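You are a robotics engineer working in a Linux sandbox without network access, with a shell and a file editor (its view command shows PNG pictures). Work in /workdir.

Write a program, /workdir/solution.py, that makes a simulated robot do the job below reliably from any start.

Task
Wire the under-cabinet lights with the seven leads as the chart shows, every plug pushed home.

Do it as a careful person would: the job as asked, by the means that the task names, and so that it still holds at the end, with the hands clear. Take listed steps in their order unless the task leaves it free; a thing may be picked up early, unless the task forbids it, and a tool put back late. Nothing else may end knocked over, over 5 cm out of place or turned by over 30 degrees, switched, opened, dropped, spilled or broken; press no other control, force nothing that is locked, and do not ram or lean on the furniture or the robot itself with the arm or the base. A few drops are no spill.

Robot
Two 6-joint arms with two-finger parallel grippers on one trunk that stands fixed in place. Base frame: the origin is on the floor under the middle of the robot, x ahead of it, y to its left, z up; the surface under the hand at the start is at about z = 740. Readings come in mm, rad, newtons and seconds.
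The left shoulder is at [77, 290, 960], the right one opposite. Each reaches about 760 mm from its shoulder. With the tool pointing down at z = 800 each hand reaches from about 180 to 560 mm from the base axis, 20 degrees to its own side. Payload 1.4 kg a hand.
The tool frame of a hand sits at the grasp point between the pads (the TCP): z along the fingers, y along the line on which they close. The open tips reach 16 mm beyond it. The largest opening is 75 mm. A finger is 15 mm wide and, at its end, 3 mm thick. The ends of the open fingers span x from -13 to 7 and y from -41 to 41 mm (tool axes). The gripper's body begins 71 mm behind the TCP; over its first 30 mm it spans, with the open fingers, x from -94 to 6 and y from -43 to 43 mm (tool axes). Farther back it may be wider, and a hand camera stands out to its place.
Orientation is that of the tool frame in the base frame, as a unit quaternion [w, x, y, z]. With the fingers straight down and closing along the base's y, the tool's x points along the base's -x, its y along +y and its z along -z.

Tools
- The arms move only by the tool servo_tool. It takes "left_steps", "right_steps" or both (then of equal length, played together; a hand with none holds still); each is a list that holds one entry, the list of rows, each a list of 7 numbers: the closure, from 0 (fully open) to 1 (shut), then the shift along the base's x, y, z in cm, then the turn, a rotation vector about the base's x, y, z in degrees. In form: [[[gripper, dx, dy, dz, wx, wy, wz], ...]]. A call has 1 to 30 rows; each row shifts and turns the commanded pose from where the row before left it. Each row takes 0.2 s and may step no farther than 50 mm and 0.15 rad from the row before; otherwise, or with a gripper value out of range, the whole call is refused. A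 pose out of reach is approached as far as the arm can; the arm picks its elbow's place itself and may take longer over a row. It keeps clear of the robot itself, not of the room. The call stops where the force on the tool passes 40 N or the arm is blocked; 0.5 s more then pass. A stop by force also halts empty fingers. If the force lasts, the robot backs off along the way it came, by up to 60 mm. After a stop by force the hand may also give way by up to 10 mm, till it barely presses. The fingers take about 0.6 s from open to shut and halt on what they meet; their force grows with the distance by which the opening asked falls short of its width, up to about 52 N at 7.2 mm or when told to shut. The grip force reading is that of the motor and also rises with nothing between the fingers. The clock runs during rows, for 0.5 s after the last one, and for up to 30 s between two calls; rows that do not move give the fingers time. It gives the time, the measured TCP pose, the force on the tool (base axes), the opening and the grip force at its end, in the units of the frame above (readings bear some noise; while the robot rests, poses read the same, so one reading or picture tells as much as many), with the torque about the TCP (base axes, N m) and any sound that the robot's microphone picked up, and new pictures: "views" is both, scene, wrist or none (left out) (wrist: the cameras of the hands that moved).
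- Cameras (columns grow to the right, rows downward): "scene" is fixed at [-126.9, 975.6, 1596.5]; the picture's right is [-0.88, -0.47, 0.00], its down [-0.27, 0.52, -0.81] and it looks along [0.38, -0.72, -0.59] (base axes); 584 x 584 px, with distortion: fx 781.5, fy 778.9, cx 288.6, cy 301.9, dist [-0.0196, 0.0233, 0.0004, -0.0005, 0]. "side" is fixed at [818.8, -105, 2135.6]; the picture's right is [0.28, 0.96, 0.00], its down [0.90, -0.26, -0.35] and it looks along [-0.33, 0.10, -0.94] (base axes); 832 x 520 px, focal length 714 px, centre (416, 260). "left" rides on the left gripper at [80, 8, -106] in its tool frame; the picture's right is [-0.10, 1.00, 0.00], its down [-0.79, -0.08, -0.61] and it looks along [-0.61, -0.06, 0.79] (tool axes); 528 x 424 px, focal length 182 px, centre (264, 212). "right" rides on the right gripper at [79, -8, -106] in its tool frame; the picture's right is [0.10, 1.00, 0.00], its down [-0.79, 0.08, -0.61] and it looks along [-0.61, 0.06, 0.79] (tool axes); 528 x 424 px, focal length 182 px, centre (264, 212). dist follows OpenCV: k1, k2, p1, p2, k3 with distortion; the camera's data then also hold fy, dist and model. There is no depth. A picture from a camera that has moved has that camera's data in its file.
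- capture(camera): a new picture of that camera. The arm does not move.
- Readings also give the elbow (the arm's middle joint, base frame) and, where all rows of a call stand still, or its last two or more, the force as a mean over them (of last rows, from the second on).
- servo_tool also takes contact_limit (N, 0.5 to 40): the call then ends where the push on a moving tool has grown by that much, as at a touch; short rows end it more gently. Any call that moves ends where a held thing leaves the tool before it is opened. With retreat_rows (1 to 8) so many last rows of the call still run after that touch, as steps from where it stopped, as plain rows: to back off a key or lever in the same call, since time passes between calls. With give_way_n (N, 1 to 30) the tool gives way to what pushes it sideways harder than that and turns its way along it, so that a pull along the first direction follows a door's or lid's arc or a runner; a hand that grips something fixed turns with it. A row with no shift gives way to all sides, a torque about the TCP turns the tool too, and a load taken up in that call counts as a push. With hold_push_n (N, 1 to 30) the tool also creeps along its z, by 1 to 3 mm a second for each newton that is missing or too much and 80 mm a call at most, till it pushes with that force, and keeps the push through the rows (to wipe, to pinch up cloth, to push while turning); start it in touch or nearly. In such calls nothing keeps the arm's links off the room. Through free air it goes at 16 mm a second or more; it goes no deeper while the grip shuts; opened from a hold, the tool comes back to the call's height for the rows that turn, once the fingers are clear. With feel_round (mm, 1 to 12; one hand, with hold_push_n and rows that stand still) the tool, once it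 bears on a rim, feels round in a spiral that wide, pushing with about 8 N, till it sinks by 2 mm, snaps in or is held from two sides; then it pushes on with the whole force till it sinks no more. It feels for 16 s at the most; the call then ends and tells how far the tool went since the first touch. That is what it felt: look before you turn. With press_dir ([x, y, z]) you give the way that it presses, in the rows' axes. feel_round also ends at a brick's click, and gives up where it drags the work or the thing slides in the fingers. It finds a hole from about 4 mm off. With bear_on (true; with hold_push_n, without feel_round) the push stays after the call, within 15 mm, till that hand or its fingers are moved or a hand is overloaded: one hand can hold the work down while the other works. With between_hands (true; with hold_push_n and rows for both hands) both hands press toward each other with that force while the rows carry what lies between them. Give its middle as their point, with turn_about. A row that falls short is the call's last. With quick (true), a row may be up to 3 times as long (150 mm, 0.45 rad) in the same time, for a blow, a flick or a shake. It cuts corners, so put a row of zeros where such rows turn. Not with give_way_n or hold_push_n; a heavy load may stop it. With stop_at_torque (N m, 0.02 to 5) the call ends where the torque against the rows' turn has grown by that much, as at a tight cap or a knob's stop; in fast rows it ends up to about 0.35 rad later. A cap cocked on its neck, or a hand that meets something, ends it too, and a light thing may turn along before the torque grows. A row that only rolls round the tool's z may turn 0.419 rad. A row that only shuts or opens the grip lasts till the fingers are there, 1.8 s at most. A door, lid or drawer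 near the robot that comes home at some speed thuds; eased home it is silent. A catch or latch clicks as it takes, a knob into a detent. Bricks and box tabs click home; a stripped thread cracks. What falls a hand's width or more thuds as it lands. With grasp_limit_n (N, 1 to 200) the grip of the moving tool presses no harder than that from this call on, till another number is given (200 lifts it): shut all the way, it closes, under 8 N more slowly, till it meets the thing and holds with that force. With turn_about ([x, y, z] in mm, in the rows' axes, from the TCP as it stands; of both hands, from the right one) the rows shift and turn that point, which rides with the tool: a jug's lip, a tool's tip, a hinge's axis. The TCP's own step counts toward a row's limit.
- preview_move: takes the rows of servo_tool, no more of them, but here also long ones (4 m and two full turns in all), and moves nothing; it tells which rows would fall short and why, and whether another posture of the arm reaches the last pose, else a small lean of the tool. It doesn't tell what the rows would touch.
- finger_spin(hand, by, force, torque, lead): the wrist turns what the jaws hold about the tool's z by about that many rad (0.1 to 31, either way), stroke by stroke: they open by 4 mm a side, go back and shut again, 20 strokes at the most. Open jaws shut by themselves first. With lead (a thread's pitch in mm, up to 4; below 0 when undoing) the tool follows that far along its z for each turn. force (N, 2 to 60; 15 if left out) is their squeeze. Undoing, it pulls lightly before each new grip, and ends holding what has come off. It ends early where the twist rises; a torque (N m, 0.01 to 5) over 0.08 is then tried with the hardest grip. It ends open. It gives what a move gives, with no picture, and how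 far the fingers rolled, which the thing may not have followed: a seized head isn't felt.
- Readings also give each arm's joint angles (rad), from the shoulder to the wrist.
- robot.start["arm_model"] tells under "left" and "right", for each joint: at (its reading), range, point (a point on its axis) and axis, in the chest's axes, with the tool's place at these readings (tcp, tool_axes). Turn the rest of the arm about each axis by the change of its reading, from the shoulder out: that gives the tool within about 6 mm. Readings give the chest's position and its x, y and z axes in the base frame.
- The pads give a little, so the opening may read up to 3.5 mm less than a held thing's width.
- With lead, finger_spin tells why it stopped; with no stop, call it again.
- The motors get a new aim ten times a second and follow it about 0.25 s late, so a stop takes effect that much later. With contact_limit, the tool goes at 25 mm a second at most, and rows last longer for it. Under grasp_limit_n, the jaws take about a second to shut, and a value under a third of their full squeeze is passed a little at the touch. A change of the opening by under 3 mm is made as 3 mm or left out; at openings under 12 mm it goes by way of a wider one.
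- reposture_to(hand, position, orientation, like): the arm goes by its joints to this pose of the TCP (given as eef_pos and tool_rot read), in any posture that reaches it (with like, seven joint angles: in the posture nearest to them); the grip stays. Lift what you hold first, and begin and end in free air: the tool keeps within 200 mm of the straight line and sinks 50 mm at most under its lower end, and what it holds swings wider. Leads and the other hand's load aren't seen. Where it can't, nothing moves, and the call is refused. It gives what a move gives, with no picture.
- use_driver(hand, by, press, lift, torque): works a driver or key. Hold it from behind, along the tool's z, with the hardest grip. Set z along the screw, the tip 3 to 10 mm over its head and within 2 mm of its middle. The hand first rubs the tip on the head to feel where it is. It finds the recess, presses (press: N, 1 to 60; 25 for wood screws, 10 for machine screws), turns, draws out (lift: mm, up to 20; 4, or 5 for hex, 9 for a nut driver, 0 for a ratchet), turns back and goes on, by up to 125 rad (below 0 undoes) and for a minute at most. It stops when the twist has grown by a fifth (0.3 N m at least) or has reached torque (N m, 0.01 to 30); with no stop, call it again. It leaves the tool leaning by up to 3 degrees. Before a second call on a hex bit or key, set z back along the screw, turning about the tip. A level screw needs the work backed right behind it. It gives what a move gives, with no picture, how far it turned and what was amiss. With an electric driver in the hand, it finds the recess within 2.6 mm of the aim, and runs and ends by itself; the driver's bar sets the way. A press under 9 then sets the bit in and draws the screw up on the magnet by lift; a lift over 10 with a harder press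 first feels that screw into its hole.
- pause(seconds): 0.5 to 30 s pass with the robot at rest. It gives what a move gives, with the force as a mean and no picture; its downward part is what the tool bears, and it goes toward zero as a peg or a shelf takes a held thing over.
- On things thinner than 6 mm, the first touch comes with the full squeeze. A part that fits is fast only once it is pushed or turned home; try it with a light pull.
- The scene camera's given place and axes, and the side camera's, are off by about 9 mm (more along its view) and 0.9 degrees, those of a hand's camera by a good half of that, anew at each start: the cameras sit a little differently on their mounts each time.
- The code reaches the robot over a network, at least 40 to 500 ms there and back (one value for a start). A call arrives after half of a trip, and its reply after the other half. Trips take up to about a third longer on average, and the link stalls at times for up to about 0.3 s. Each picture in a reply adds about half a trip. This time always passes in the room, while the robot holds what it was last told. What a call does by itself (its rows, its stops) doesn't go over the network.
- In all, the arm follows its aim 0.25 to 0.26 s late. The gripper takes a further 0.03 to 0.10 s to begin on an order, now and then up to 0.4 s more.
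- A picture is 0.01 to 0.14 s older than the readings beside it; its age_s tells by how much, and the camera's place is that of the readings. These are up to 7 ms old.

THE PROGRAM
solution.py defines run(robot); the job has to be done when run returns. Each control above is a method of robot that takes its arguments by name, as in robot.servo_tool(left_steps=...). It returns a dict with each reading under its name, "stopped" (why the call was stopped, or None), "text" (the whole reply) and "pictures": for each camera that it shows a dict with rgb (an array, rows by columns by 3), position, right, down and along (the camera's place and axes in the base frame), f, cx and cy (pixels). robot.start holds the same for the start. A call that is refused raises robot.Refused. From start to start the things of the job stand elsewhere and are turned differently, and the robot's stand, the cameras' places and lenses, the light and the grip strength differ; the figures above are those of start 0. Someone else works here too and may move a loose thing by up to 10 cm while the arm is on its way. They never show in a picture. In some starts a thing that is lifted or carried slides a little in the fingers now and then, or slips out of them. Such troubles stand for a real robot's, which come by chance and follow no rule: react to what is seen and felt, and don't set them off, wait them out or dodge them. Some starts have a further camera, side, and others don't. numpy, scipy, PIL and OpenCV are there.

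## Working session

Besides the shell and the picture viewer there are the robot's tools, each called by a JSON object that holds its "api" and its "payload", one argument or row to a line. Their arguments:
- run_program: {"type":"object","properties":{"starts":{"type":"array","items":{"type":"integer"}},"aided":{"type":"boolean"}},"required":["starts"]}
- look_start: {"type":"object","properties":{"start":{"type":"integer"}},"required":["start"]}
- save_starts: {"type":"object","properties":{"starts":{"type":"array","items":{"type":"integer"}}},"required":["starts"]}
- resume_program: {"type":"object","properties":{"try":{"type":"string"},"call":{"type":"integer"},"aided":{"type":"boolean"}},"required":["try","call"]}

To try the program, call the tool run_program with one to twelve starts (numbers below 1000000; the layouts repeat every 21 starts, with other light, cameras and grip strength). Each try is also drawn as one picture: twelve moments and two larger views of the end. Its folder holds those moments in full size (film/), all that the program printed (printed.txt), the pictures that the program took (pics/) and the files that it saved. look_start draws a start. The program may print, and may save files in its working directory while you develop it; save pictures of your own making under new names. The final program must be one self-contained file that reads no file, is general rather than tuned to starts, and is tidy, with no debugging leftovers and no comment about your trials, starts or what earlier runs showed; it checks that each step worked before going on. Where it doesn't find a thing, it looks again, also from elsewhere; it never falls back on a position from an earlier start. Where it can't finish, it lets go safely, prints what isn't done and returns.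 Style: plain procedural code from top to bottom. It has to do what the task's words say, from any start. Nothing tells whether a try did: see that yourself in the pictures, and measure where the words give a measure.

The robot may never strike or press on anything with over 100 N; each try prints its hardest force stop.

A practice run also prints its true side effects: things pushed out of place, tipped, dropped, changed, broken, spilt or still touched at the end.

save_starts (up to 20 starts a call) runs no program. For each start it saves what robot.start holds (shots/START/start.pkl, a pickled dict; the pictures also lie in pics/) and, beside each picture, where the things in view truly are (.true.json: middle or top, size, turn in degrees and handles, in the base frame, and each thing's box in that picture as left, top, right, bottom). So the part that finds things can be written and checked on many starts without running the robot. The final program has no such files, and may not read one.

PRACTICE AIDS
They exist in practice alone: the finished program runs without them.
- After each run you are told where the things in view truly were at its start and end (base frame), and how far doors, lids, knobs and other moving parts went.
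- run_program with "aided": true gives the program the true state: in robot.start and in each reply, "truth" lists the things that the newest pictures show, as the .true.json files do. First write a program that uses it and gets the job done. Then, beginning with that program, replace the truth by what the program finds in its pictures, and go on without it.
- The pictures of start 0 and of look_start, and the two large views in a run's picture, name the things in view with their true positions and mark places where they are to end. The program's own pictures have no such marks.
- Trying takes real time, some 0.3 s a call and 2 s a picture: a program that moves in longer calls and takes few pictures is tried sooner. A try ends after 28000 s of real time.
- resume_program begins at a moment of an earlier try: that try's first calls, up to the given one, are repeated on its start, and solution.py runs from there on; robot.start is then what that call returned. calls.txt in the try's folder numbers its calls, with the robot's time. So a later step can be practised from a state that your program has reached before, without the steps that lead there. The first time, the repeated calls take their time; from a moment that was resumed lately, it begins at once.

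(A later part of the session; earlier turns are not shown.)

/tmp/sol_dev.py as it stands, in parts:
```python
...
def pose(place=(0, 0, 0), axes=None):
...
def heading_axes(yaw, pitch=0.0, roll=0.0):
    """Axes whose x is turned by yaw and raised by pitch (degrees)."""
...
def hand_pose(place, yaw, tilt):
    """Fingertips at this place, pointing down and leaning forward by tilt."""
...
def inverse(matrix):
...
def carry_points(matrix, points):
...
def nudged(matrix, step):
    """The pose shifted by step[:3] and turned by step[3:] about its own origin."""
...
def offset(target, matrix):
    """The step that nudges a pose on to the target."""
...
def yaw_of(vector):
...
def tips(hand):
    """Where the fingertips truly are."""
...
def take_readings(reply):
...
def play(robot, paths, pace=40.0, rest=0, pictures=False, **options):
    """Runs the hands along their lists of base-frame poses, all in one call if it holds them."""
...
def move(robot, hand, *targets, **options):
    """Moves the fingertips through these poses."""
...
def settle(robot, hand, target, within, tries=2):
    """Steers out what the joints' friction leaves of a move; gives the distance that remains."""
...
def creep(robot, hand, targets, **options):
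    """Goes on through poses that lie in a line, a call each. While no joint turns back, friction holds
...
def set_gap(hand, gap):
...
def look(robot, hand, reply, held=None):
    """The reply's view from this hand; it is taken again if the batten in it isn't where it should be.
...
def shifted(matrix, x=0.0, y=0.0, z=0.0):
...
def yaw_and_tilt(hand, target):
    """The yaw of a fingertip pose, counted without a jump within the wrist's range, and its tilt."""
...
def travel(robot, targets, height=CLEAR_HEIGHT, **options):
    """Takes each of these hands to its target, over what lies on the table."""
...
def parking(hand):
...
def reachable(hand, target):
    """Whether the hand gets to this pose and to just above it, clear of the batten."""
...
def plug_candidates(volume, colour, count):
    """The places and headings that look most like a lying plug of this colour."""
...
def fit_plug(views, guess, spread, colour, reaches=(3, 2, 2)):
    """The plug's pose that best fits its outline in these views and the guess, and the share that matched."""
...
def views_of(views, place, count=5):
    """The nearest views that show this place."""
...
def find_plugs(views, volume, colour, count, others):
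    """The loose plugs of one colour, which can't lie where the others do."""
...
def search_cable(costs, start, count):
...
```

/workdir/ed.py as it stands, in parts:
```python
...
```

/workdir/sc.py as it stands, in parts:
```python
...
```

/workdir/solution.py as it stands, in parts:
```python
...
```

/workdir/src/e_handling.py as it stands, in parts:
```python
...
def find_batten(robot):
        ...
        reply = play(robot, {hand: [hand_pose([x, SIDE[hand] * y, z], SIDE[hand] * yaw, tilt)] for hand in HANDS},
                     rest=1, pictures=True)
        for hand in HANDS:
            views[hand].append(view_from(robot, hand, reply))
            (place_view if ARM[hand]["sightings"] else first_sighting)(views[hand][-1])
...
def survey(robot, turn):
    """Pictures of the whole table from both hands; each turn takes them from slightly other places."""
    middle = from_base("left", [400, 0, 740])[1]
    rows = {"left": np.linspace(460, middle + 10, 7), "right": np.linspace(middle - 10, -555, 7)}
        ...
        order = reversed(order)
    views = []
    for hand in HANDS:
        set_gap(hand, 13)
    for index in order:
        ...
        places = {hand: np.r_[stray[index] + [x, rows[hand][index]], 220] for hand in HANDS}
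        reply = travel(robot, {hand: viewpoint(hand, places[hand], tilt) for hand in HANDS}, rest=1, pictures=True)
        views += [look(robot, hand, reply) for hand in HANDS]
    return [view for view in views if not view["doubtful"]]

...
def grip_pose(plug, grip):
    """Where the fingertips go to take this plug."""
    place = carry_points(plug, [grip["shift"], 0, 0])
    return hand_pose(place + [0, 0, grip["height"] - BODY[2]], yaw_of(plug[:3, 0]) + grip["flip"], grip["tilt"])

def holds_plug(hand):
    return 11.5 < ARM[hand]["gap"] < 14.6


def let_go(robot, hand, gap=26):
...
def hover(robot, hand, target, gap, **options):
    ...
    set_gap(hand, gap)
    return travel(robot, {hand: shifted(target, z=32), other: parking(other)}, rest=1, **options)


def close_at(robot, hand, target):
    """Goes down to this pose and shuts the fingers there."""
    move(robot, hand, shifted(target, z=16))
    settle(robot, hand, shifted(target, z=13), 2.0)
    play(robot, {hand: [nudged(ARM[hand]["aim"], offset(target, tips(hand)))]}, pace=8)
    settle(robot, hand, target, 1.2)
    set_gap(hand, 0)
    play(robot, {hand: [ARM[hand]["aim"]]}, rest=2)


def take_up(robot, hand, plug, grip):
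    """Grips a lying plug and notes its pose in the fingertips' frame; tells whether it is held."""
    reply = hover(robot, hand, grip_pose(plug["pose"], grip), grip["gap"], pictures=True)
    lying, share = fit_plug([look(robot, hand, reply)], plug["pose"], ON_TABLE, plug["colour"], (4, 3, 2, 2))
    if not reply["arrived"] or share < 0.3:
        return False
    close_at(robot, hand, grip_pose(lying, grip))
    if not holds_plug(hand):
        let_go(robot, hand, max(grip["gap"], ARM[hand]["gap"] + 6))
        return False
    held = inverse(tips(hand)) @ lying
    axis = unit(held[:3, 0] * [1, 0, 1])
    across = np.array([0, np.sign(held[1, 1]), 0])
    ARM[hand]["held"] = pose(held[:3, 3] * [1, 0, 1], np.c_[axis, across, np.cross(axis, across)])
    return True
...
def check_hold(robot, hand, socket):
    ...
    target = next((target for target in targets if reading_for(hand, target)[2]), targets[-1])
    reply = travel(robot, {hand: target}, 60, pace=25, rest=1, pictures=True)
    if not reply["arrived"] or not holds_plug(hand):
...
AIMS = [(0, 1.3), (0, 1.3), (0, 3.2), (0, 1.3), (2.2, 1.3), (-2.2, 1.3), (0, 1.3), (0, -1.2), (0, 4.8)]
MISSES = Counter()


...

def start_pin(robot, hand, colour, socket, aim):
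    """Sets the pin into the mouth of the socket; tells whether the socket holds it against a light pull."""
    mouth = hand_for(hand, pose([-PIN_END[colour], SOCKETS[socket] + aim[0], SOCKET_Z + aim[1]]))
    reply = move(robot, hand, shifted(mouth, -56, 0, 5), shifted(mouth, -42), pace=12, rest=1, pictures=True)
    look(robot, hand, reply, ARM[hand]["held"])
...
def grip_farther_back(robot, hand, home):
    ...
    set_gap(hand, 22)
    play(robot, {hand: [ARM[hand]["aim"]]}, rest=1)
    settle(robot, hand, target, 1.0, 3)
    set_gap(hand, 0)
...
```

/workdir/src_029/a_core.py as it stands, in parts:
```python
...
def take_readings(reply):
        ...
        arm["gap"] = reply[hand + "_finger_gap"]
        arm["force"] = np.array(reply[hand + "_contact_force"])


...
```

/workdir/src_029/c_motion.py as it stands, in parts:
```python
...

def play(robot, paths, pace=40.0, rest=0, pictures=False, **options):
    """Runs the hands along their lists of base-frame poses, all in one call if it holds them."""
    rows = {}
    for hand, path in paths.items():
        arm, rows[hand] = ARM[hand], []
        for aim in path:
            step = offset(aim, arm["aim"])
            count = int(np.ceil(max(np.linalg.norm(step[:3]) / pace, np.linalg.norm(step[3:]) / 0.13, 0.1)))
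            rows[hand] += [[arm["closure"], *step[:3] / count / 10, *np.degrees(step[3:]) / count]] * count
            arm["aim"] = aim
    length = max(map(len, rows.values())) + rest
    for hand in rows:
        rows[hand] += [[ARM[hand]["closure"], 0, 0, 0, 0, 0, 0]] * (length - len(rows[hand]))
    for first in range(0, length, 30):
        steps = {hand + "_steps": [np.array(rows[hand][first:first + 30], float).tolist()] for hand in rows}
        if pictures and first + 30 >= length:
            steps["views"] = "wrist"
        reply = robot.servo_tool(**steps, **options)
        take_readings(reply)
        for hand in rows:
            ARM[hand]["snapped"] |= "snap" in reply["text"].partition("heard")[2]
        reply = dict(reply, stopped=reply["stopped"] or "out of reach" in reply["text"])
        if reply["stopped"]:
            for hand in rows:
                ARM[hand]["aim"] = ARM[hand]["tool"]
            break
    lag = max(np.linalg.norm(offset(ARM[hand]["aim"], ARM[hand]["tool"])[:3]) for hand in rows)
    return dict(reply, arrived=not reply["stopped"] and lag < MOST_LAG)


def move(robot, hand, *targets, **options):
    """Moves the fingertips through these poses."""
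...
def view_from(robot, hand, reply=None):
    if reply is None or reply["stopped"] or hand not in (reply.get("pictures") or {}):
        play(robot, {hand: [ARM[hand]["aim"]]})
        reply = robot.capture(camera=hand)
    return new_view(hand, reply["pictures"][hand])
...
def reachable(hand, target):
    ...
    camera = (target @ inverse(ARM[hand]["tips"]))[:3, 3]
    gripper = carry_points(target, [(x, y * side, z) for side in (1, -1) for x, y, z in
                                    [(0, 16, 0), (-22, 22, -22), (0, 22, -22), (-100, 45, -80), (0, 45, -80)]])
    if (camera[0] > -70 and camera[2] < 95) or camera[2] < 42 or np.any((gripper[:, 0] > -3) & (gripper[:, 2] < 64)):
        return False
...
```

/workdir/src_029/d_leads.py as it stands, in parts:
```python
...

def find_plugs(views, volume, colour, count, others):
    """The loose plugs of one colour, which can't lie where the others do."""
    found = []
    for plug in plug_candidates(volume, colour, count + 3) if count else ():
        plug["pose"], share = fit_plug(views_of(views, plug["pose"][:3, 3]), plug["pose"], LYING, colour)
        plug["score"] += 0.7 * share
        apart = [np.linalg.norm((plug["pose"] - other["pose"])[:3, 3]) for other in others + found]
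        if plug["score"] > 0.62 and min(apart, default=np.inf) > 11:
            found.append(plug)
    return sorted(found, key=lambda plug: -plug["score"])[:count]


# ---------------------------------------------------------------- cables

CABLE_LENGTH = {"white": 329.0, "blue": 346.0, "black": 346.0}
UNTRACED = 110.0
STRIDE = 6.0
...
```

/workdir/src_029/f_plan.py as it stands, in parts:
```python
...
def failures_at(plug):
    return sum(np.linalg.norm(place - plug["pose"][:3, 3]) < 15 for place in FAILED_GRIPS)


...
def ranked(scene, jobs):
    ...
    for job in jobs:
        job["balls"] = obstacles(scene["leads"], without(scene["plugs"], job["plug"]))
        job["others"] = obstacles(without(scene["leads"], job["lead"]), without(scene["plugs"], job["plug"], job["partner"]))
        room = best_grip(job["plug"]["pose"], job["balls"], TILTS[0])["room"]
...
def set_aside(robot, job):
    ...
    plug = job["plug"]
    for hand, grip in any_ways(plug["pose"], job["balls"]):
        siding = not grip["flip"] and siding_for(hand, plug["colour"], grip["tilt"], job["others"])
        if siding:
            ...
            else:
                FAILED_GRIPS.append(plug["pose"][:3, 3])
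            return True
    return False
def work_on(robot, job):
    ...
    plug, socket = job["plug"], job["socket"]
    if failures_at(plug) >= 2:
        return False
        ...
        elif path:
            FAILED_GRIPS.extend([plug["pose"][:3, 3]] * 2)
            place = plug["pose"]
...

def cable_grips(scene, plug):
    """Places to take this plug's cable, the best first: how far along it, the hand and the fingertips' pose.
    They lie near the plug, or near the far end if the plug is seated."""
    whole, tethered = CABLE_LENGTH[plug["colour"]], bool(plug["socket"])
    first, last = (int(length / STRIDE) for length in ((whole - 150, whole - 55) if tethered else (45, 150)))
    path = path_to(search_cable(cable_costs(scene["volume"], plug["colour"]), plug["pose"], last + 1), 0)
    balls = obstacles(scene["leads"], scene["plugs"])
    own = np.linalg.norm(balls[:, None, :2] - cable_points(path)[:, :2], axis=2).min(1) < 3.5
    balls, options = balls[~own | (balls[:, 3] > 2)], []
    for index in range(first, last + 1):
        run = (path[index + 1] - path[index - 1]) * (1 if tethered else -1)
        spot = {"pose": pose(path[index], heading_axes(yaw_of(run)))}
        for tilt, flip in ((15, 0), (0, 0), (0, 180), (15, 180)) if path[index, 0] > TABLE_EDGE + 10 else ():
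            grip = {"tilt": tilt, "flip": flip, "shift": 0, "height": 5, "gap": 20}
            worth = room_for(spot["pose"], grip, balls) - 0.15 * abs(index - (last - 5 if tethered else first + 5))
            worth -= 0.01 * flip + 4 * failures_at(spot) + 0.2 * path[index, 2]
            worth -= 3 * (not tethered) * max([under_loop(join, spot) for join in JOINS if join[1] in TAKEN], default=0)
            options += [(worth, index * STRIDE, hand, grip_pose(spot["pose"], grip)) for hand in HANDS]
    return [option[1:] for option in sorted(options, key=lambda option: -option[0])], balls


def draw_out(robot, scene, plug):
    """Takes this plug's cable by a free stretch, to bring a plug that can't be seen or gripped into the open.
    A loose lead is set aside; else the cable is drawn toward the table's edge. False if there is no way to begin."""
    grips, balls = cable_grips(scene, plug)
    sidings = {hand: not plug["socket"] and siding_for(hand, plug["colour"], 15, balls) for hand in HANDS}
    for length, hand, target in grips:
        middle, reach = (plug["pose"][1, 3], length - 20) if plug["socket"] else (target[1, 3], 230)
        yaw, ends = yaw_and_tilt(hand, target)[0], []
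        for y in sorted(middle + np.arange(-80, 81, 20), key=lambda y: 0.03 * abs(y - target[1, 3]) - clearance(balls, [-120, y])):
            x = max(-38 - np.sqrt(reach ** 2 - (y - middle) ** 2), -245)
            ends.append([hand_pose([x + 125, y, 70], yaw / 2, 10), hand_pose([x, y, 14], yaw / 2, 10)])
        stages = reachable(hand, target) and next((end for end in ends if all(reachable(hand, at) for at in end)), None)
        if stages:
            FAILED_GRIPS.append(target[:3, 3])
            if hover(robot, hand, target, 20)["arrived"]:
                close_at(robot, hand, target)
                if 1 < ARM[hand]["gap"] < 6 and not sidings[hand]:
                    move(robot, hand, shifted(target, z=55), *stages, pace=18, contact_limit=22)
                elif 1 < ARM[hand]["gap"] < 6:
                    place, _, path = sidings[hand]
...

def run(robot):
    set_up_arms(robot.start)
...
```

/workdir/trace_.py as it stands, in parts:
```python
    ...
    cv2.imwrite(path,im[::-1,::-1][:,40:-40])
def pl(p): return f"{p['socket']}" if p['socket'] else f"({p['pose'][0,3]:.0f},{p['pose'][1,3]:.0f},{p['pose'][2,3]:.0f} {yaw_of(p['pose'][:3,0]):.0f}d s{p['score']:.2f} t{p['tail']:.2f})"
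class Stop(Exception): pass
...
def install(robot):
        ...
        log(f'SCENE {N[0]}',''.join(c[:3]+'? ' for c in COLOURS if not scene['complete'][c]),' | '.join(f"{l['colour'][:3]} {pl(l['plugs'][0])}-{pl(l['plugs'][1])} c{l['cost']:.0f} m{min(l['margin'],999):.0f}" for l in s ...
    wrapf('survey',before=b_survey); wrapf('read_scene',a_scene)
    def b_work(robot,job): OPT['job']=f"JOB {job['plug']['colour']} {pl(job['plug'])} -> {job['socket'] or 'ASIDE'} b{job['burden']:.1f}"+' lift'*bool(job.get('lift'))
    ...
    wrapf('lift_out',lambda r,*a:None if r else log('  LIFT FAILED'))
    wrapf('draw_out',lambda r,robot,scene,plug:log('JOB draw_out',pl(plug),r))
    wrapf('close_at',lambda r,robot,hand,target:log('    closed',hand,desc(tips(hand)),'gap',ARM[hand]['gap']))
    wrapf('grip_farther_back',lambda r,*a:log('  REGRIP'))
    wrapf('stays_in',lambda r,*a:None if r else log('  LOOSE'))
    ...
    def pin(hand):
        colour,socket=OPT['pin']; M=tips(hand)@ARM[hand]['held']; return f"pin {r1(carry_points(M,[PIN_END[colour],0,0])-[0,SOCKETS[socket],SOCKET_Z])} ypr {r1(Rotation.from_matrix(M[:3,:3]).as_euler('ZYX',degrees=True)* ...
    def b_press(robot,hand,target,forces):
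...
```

```bash
cd /workdir; cat > /tmp/e2.py <<'EOF'
from ed import *
# --- core
sub(A,'''        arm["force"] = np.array(reply[hand + "_contact_force"])
''','''        arm["snapped"] |= "snap" in reply.get("text", "").partition("heard")[2]
''')
# --- motion
between(C,'def play(','def move(','''def play(robot, paths, pace=40.0, rest=0, pictures=False, **options):
    """Runs the hands along their lists of base-frame poses, all in one call if it holds them.
    Pictures are taken once the hands have come to rest."""
    rows = {}
    for hand, path in paths.items():
        arm, rows[hand] = ARM[hand], []
        for aim in path:
            step = offset(aim, arm["aim"])
            count = int(np.ceil(max(np.linalg.norm(step[:3]) / pace, np.linalg.norm(step[3:]) / 0.13, 0.1)))
            rows[hand] += [[arm["closure"], *step[:3] / count / 10, *np.degrees(step[3:]) / count]] * count
            arm["aim"] = aim
    length = max(map(len, rows.values())) + rest + 4 * pictures
    for hand in rows:
        rows[hand] += [[ARM[hand]["closure"], 0, 0, 0, 0, 0, 0]] * (length - len(rows[hand]))
    for first in range(0, length, 30):
        steps = {hand + "_steps": [np.array(rows[hand][first:first + 30], float).tolist()] for hand in rows}
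        if pictures and first + 30 >= length:
            steps["views"] = "wrist"
        reply = robot.servo_tool(**steps, **options)
        take_readings(reply)
        reply = dict(reply, stopped=reply["stopped"] or "out of reach" in reply["text"])
        if reply["stopped"]:
            take_readings(robot.pause(seconds=1.0))
            for hand in rows:
                ARM[hand]["aim"] = ARM[hand]["tool"]
            break
    lag = max(np.linalg.norm(offset(ARM[hand]["aim"], ARM[hand]["tool"])[:3]) for hand in rows)
    return dict(reply, arrived=not reply["stopped"] and lag < MOST_LAG)


''')
sub(C,'''        play(robot, {hand: [ARM[hand]["aim"]]})
        reply = robot.capture''','''        play(robot, {hand: [ARM[hand]["aim"]]}, rest=1)
        reply = robot.capture''')
sub(C,'''    gripper = carry_points(target, [(x, y * side, z) for side in (1, -1) for x, y, z in
                                    [(0, 16, 0), (-22, 22, -22), (0, 22, -22), (-100, 45, -80), (0, 45, -80)]])
''','''    ends = [(-12, 15, 3), (0, 16, 0)], [(-98, 28, -78), (0, 42, -80)]
    outline = np.linspace(*ends, 12).reshape(-1, 3)
    gripper = carry_points(target, np.vstack([outline, outline * [1, -1, 1]]))
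''')
sub(C,'np.any((gripper[:, 0] > -3) & (gripper[:, 2] < 64))','np.any((gripper[:, 0] > -1) & (gripper[:, 2] < 64))')
# --- leads
between(D,'def find_plugs','    return sorted(found','''def find_plugs(views, volume, colour, count, others):
    """The loose plugs of one colour, which can't lie where the others do. One that doesn't fit well lying flat
    may stand on its pin, its tail lifted by the cable."""
    found = []
    for plug in plug_candidates(volume, colour, count + 3) if count else ():
        guess, near = plug["pose"], views_of(views, plug["pose"][:3, 3])
        plug["pose"], share = fit_plug(near, guess, LYING, colour)
        for turn in (0, 180) if share < 0.65 else ():
            standing, better = fit_plug(near, shifted(guess, z=6) @ pose(axes=heading_axes(turn, -30)), LYING, colour)
            if better - 0.1 > max(share + 0.1, 0.45):
                plug["pose"], plug["tail"], share = standing, 1.0, better - 0.1
        plug["score"] += 0.7 * share
        apart = [np.linalg.norm((plug["pose"] - other["pose"])[:3, 3]) for other in others + found]
        if plug["score"] > 0.62 and min(apart, default=np.inf) > 11:
            found.append(plug)
''')
# --- handling
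sub(E,'''                     rest=1, pictures=True)
        for hand in HANDS:
            views''','''                     pictures=True)
        for hand in HANDS:
            views''')
sub(E,'''    """Pictures of the whole table from both hands; each turn takes them from slightly other places."""''','''    """Pictures of the whole table from both hands; each turn takes them from slightly other places.
    In free air it also shows how far the hands' aims have strayed from where they come to rest."""''')
sub(E,'''    views = []
    for hand in HANDS:
        set_gap''','''    views, lags = [], []
    for hand in HANDS:
        set_gap''')
between(E,'        reply = travel(robot, {hand: viewpoint','    return [view for view in views if','''        reply = travel(robot, {hand: viewpoint(hand, places[hand], tilt) for hand in HANDS}, pictures=True)
        lags = [] if reply["stopped"] else lags + [[offset(ARM[hand]["tool"], ARM[hand]["aim"]) for hand in HANDS]]
        views += [look(robot, hand, reply) for hand in HANDS]
    for hand, lag in zip(HANDS, np.mean(lags, 0) if len(lags) > 2 else ()):
        ARM[hand]["aim"] = nudged(ARM[hand]["aim"], lag)
''')
between(E,'    place = carry_points(plug, [grip["shift"]','\n\n\ndef holds_plug','''    unrolled = pose(plug[:3, 3], heading_axes(yaw_of(plug[:3, 0]), np.degrees(np.arcsin(plug[2, 0]))))
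    return unrolled @ hand_pose([grip["shift"], 0, grip["height"] - BODY[2]], grip["flip"], grip["tilt"])''')
sub(E,'other: parking(other)}, rest=1, **options)','other: parking(other)}, **options)')
between(E,'def close_at','    held = inverse(tips(hand)) @ lying','''def close_at(robot, hand, target):
    """Goes down to this pose and shuts the fingers there; tells whether it has, or something was in the way."""
    move(robot, hand, shifted(target, z=16))
    if settle(robot, hand, shifted(target, z=13), 2.0) > 7:
        return False
    play(robot, {hand: [nudged(ARM[hand]["aim"], offset(target, tips(hand)))]}, pace=8)
    if settle(robot, hand, target, 1.2) > 7:
        return False
    set_gap(hand, 0)
    play(robot, {hand: [ARM[hand]["aim"]]}, rest=2)
    return True


def take_up(robot, hand, plug, grip):
    """Grips a lying plug and notes its pose in the fingertips' frame; tells whether it is held."""
    reply = hover(robot, hand, grip_pose(plug["pose"], grip), grip["gap"], pictures=True)
    for source in (reply, None):
        lying, share = fit_plug([look(robot, hand, source)], plug["pose"], ON_TABLE, plug["colour"], (4, 3, 2, 2))
        if share > 0.3:
            break
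    if not (reply["arrived"] and share > 0.3 and close_at(robot, hand, grip_pose(lying, grip)) and holds_plug(hand)):
        let_go(robot, hand, max(grip["gap"], ARM[hand]["gap"] + 6))
        return False
''')
sub(E,'60, pace=25, rest=1, pictures=True)','60, pace=25, pictures=True)')
sub(E,'pace=12, rest=1, pictures=True)','pace=12, pictures=True)')
between(E,'def start_pin',None,'''def pin_is_in(hand, colour, socket):
    depth, *aside = pin_end(hand, colour, socket)
    return holds_plug(hand) and (ARM[hand]["snapped"] or (depth > -2.5 and np.linalg.norm(aside) < 6))


def start_pin(robot, hand, colour, socket, mouth):
    """Sets the pin into the mouth of the socket; tells whether the socket holds it against a light pull."""
    reply = move(robot, hand, shifted(mouth, -56, 0, 5), shifted(mouth, -42), pace=12, pictures=True)
    look(robot, hand, reply, ARM[hand]["held"])
    if not (reply["arrived"] and holds_plug(hand)):
        return False
    move(robot, hand, shifted(mouth, -24), pace=6)
    if not creep(robot, hand, [shifted(mouth, x) for x in (-16, -10, -4, 6)], pace=3.0):
        return False
    depth, *aside = offset(tips(hand), mouth)[:3]
    if np.linalg.norm(aside) > 3.5 and depth < 0:
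        return False
    press(robot, hand, shifted(mouth, 2), swell(14) + [-2.5, -2.5])
    return pin_is_in(hand, colour, socket)


def stays_in(robot, hand, home):
    """Tries the plug with a light pull."""
    before = tips(hand)[0, 3]
    press(robot, hand, home, [-2, -4, -4, -4])
    firm = holds_plug(hand) and tips(hand)[0, 3] > before - 5
    press(robot, hand, home, [0])
    return firm


def grip_anew(robot, hand, socket):
    """Takes a plug that stands in its socket by its rear. That rids it of any slant that makes it bind,
    and the fingers can't meet the unit before it is home."""
    plug = pose([SEATED_X - 3.5, SOCKETS[socket], SOCKET_Z])
    tilt = np.clip(yaw_and_tilt(hand, tips(hand))[1], 30, 45)
    target = grip_pose(plug, {"shift": -6, "height": 4, "flip": 0, "tilt": tilt})
    set_gap(hand, 22)
    play(robot, {hand: [ARM[hand]["aim"]]}, rest=1)
    settle(robot, hand, target, 1.0, 3)
    set_gap(hand, 0)
    play(robot, {hand: [ARM[hand]["aim"]]}, rest=2)
    ARM[hand]["held"] = inverse(tips(hand)) @ plug
    return shifted(tips(hand), 3.5)


def push_home(robot, hand, colour, socket, home):
    """Pushes harder and harder till the plug snaps in; tells whether it has, and holds."""
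    for count, forces in enumerate(PUSHES[:2 + min(MISSES[socket], 1)]):
        if count:
            if not (stays_in(robot, hand, home) and pin_is_in(hand, colour, socket)):
                return False
            home = grip_anew(robot, hand, socket)
        for force in forces:
            if not ARM[hand]["snapped"] and pin_is_in(hand, colour, socket):
                press(robot, hand, home, swell(force))
        if ARM[hand]["snapped"] or not pin_is_in(hand, colour, socket):
            break
    return ARM[hand]["snapped"] and stays_in(robot, hand, home)


def plug_in(robot, hand, colour, socket):
    """Takes the held plug to its socket and pushes it home. Where that fails, the plug is clear of the socket."""
    for _ in range(3):
        if not check_hold(robot, hand, socket):
            return False
        (aside, above), ARM[hand]["snapped"] = AIMS[MISSES[socket] % len(AIMS)], False
        mouth = hand_for(hand, pose([-PIN_END[colour], SOCKETS[socket] + aside, SOCKET_Z + above]))
        if start_pin(robot, hand, colour, socket, mouth):
            if push_home(robot, hand, colour, socket, shifted(mouth, PIN_END[colour] + SEATED_X)):
                return True
            if pin_is_in(hand, colour, socket):
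                press(robot, hand, shifted(mouth, -12), swell(-14))
        MISSES[socket] += 1
        if not holds_plug(hand):
            return False
        move(robot, hand, shifted(tips(hand), -25, 0, 20))
    return False
''')
sub(E,'MISSES = Counter()\n','# The pushes (N) with the first grip and with each new one.\nPUSHES = [(17, 21, 23), (21, 24), (25, 28)]\nMISSES = Counter()\n')
# --- plan
sub(F,'''    return sum(np.linalg.norm(place - plug["pose"][:3, 3]) < 15 for place in FAILED_GRIPS)
''','''    """How often grips have lately failed at this plug's place."""
    return sum(grip["weight"] for grip in FAILED_GRIPS if np.linalg.norm(grip["place"] - plug["pose"][:3, 3]) < 15)


def note_failure(at, weight=1.0):
    FAILED_GRIPS.append({"place": at[:3, 3], "weight": weight})
''')
sub(F,'''        job["balls"] = obstacles(scene["leads"], without(scene["plugs"], job["plug"]))
''','''        job["balls"] = obstacles(scene["leads"], without(scene["plugs"], job["plug"])) - [0, 0, 0, scene["brushing"]]
''')
sub(F,'''    for hand, grip in any_ways(plug["pose"], job["balls"]):
        siding''','''    for hand, grip in sorted(any_ways(plug["pose"], job["balls"]), key=lambda way: SIDE[way[0]] * plug["pose"][1, 3] < 0):
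        siding''')
sub(F,'''                FAILED_GRIPS.append(plug["pose"][:3, 3])
            return True''','''                note_failure(plug["pose"])
            return True''')
sub(F,'if failures_at(plug) >= 2:','if failures_at(plug) > 1.4:')
sub(F,'''        FAILED_GRIPS.append(plug["pose"][:3, 3])
        return True''','''        note_failure(plug["pose"])
        return True''')
sub(F,'FAILED_GRIPS.extend([plug["pose"][:3, 3]] * 2)','note_failure(plug["pose"], 2.5)')
between(F,'def cable_grips','def run(robot)','''def cable_grips(scene, plug):
    """Places near its free end to take this plug's cable, the best first, and what lies about apart from it."""
    whole, seated = CABLE_LENGTH[plug["colour"]], bool(plug["socket"])
    first, last = (int(length / STRIDE) for length in ((whole - 150, whole - 45) if seated else (18, 150)))
    path = path_to(search_cable(cable_costs(scene["volume"], plug["colour"]), plug["pose"], last + 1), 0)
    balls = obstacles(scene["leads"], without(scene["plugs"], plug))
    own = np.linalg.norm(balls[:, None, :2] - cable_points(path)[:, :2], axis=2).min(1) < 3.5
    balls, grips = balls[~own | (balls[:, 3] > 2)], []
    for index in range(first, last + 1):
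        heading = yaw_of((path[index + 1] - path[index - 1]) * (1 if seated else -1))
        spot, free = {"pose": pose(path[index], heading_axes(heading))}, abs(whole * seated - index * STRIDE)
        for tilt, flip in ((15, 0), (0, 0), (0, 180), (15, 180)) if path[index, 0] > TABLE_EDGE + 10 else ():
            grip = {"tilt": tilt, "flip": flip, "shift": 0, "height": 5, "gap": 20, "free": free, "heading": heading}
            grip["worth"] = room_for(spot["pose"], grip, balls) - 0.03 * free - 0.01 * flip - 4 * failures_at(spot) \\
                - 0.1 * path[index, 2]
            grips += [dict(grip, hand=hand, target=grip_pose(spot["pose"], grip)) for hand in HANDS]
    return sorted(grips, key=lambda grip: -grip["worth"]), balls


def drawing_path(grip, seat, balls):
    """Fingertip poses that lift a cable and bring it down on the way to the table's edge, so that its free plug
    trails into the open. They don't tug at a plug that is in its seat. None if there are none."""
    hand, target, free = grip["hand"], grip["target"], grip["free"]
    aim = SOCKETS[dict(half_done())[seat]] if seat else target[1, 3]
    yaw, height = yaw_and_tilt(hand, target)[0], min(70 + free, 150)
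    for y in sorted(aim + np.arange(-80, 81, 20), key=lambda y: 0.05 * abs(y - aim) - clearance(balls, [-110, y])):
        places = np.array([(min(target[0, 3], -60), target[1, 3], height), (-110, y, height), (max(-140 - free, -255), y, 14)])
        if seat:
            tail, reach = carry_points(seated_plug(seat)["pose"], TAIL), CABLE_LENGTH[TAKEN[seat]] - free - 25
            places = tail + (places - tail) * np.minimum(1, reach / np.linalg.norm(places - tail, axis=1, keepdims=True))
        for turn in (grip["heading"], grip["heading"] / 2, 0):
            stages = [within_reach(hand, place, yaw - part * turn, 10) for place, part in zip(places, (0, 1, 1))]
            if all(stage is not None and reachable(hand, stage) for stage in stages):
                return stages
    return None


def draw_out(robot, scene, plug, seat):
    """Takes this plug's cable by a free stretch, to bring a plug that can't be seen or gripped into the open.
    A lead with no plug in a seat is set aside if there is room. False if there is no way to begin."""
    grips, balls = cable_grips(scene, plug)
    for grip in grips:
        hand, target = grip["hand"], grip["target"]
        stages = reachable(hand, target) and drawing_path(grip, seat, balls)
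        if stages:
            note_failure(target)
            siding = not seat and siding_for(hand, plug["colour"], 15, balls)
            if hover(robot, hand, target, 20)["arrived"] and close_at(robot, hand, target) and 1 < ARM[hand]["gap"] < 8:
                if siding:
                    lift_out(robot, hand, siding[2] + [hand_pose([-190, siding[0][1, 3], 14], 0, 0)])
                else:
                    move(robot, hand, shifted(target, z=40), *stages, pace=18, contact_limit=22)
            let_go(robot, hand)
            return True
    return False


def wire_up(robot, leads=()):
    """Looks over the table and does the next job, till all plugs are in or nothing helps any more.
    Where nothing can be done, it looks again and then shifts the lead by its cable."""
    views, idle, most, latest = [], False, 0, 0
    for turn in range(100):
        views = survey(robot, turn) + (views[:14] if idle else [])
        scene = read_scene(views, leads)
        leads = scene["leads"]
        if len(TAKEN) > most:
            most, latest = len(TAKEN), turn
        if len(TAKEN) == 2 * len(JOINS) or turn > latest + 20:
            return
        for grip in FAILED_GRIPS:
            grip["weight"] *= 0.85
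        scene["brushing"] = 4.0 * (turn > latest + 5)
        jobs = open_jobs(scene)
        stuck = [(job["plug"], job["partner"]["socket"]) for job in jobs] + [(seated_plug(seat), seat) for seat, _ in half_done()]
        idle = not (any(work_on(robot, job) for job in jobs) or (idle and any(draw_out(robot, scene, *end) for end in stuck)))


''')
T='trace_.py'
sub(T,"lambda r,robot,scene,plug:log('JOB draw_out',pl(plug),r))","lambda r,robot,scene,plug,seat:log('JOB draw_out',pl(plug),r))")
sub(T,"wrapf('grip_farther_back'","wrapf('grip_anew'")
sub(T,"F {r1(ARM[hand]['force'])} gap","gap")
sub(T,"    wrapf('survey',before=b_survey);","""    def a_survey(r,robot,turn):
        d=[offset(ARM[h]['aim'],OPT['aims'][h])*[1,1,1,57,57,57] for h in HANDS]
        if max(np.linalg.norm(x) for x in d)>5 or turn<2: log('    resynced',r1(d))
    wrapf('travel',lambda r,*a,**k:OPT.update(aims={h:ARM[h]['aim'] for h in HANDS}))
    wrapf('survey',a_survey,before=b_survey);""")
sub(T,"{yaw_of(p['pose'][:3,0]):.0f}d s","{yaw_of(p['pose'][:3,0]):.0f}d{' UP'*bool(p['pose'][2,0]<-.25)} s")
sub(T,"desc(tips(hand)),'gap',ARM[hand]['gap']))","desc(tips(hand)),'gap',ARM[hand]['gap']) if r else log('  IN THE WAY',hand,desc(tips(hand))))")
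EOF
PYTHONPATH=/workdir python /tmp/e2.py && python - <<'EOF'
from sc import *
for f in ['029_start29/scene22','029_start29/scene21','029_start29/scene24','029_start27/scene16','029_start27/scene18','029_start46/scene15','029_start28/scene09']:
    V,earlier=load_scene(f'runs/{f}.pkl'); t=time.time(); sc=read_scene(V,earlier); sc['brushing']=0; t=time.time()-t
    jobs=S.open_jobs(sc); print(f,'%.1fs'%t,[pl(p) for p in sc['plugs'] if not p['socket']][:3])
    for j in jobs[:1]:
        print('  direct',S.direct_way(j['plug']['pose'],j['socket'],j['balls']),'any',len(S.any_ways(j['plug']['pose'],j['balls'])))
        grips,balls=S.cable_grips(sc,j['plug']); t=time.time()
        for g in grips:
            st=reachable(g['hand'],g['target']) and S.drawing_path(g,j['partner']['socket'],balls)
            if st: print('  cable',g['hand'],g['free'],g['flip'],r1(g['worth']),[(r1(s[:3,3]),r1(yaw_and_tilt(g['hand'],s))) for s in [g['target']]+st],'%.1fs'%(time.time()-t)); break
EOF
```

```text
029_start29/scene22 3.3s ['(-71,143,14 23d UP s1.40 t1.00)']
  direct ('left', {'tilt': 35, 'flip': 0, 'shift': -5, 'height': 3, 'gap': 27, 'room': np.float64(4.0), 'worth': np.float64(4.0)}) any 1
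  cable left 18.0 0 -0.8 [([-104.7, 126.0, 41.0], [35.2, 15.0]), ([-104.7, 126.0, 88.0], [35.2, 10.0]), ([-110.0, 152.1, 88.0], [0.0, 10.0]), ([-158.0, 152.1, 14.0], [0.0, 10.0])] 0.1s
029_start29/scene21 2.7s ['(-155,147,13 84d UP s1.34 t1.00)']
  direct ('left', {'tilt': 35, 'flip': 0, 'shift': -5, 'height': 6.5, 'gap': 27, 'room': np.float64(3.5434390632878223), 'worth': np.float64(1.9684390632878224)}) any 4
  cable right 18.0 0 -0.8 [([-157.9, 109.5, 41.0], [90.3, 15.0]), ([-157.9, 109.5, 88.0], [90.3, 10.0]), ([-110.0, 152.1, 88.0], [-0.0, 30.0]), ([-158.0, 152.1, 14.0], [-0.0, 10.0])] 0.1s
029_start29/scene24 2.9s ['(-24,152,13 5d UP s1.35 t1.00)']
  direct None any 0
  cable left 18.0 0 -0.3 [([-61.0, 147.7, 36.0], [14.1, 15.0]), ([-61.0, 147.7, 88.0], [14.1, 10.0]), ([-110.0, 152.1, 88.0], [-0.0, 10.0]), ([-158.0, 152.1, 14.0], [0.0, 10.0])] 0.1s
029_start27/scene16 3.0s ['(-70,273,7 62d s1.20 t0.61)', '(-129,-563,7 -3d s1.38 t0.54)', '(-104,-503,6 -2d s1.08 t0.35)']
  direct None any 0
  cable left 108.0 0 0.2 [([-137.5, 163.7, 4.0], [89.0, 15.0]), ([-137.5, 163.7, 150.0], [89.0, 10.0]), ([-110.0, 374.9, 150.0], [-0.0, 10.0]), ([-201.5, 344.5, 20.0], [-0.0, 10.0])] 0.1s
029_start27/scene18 3.5s ['(-54,246,6 -15d s1.33 t0.30)', '(-129,-563,6 -3d s1.52 t0.68)', '(-104,-502,7 -1d s1.34 t0.72)']
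  direct None any 0
  cable left 66.0 0 0.6 [([-126.4, 294.5, 12.0], [-27.8, 15.0]), ([-126.4, 294.5, 136.0], [-27.8, 10.0]), ([-110.0, 374.9, 136.0], [0.0, 10.0]), ([-206.0, 374.9, 14.0], [0.0, 10.0])] 0.1s
029_start46/scene15 3.1s ['(-23,245,7 29d s1.47 t0.43)', '(-156,288,7 -6d s1.31 t0.37)', '(-149,347,7 -7d s1.28 t0.55)']
  direct ('left', {'tilt': 40, 'flip': 0, 'shift': -5, 'height': 3, 'gap': 27, 'room': np.float64(4.0), 'worth': np.float64(4.0)}) any 0
  cable left 18.0 0 2.9 [([-60.4, 225.6, 4.0], [31.6, 15.0]), ([-60.4, 225.6, 88.0], [31.6, 10.0]), ([-110.0, 238.0, 88.0], [0.0, 10.0]), ([-158.0, 238.0, 14.0], [0.0, 10.0])] 0.1s
029_start28/scene09 4.2s ['(-73,366,7 31d s1.46 t0.37)', '(-42,314,7 32d s1.46 t0.46)', '(-41,-372,7 -7d s1.46 t0.32)']
  direct ('right', {'tilt': 35, 'flip': 0, 'shift': -5, 'height': 3, 'gap': 27, 'room': np.float64(4.0), 'worth': np.float64(4.0)}) any 1
  cable right 30.0 0 2.9 [([-94.7, -365.6, 0.0], [-6.7, 15.0]), ([-94.7, -365.6, 100.0], [-6.7, 10.0]), ([-110.0, -367.8, 100.0], [0.0, 10.0]), ([-170.0, -367.8, 14.0], [0.0, 10.0])] 0.1s
```

```bash
cd /workdir
cp stub.py solution.py; python -c "import trace_"
```

```text
(no output)
```

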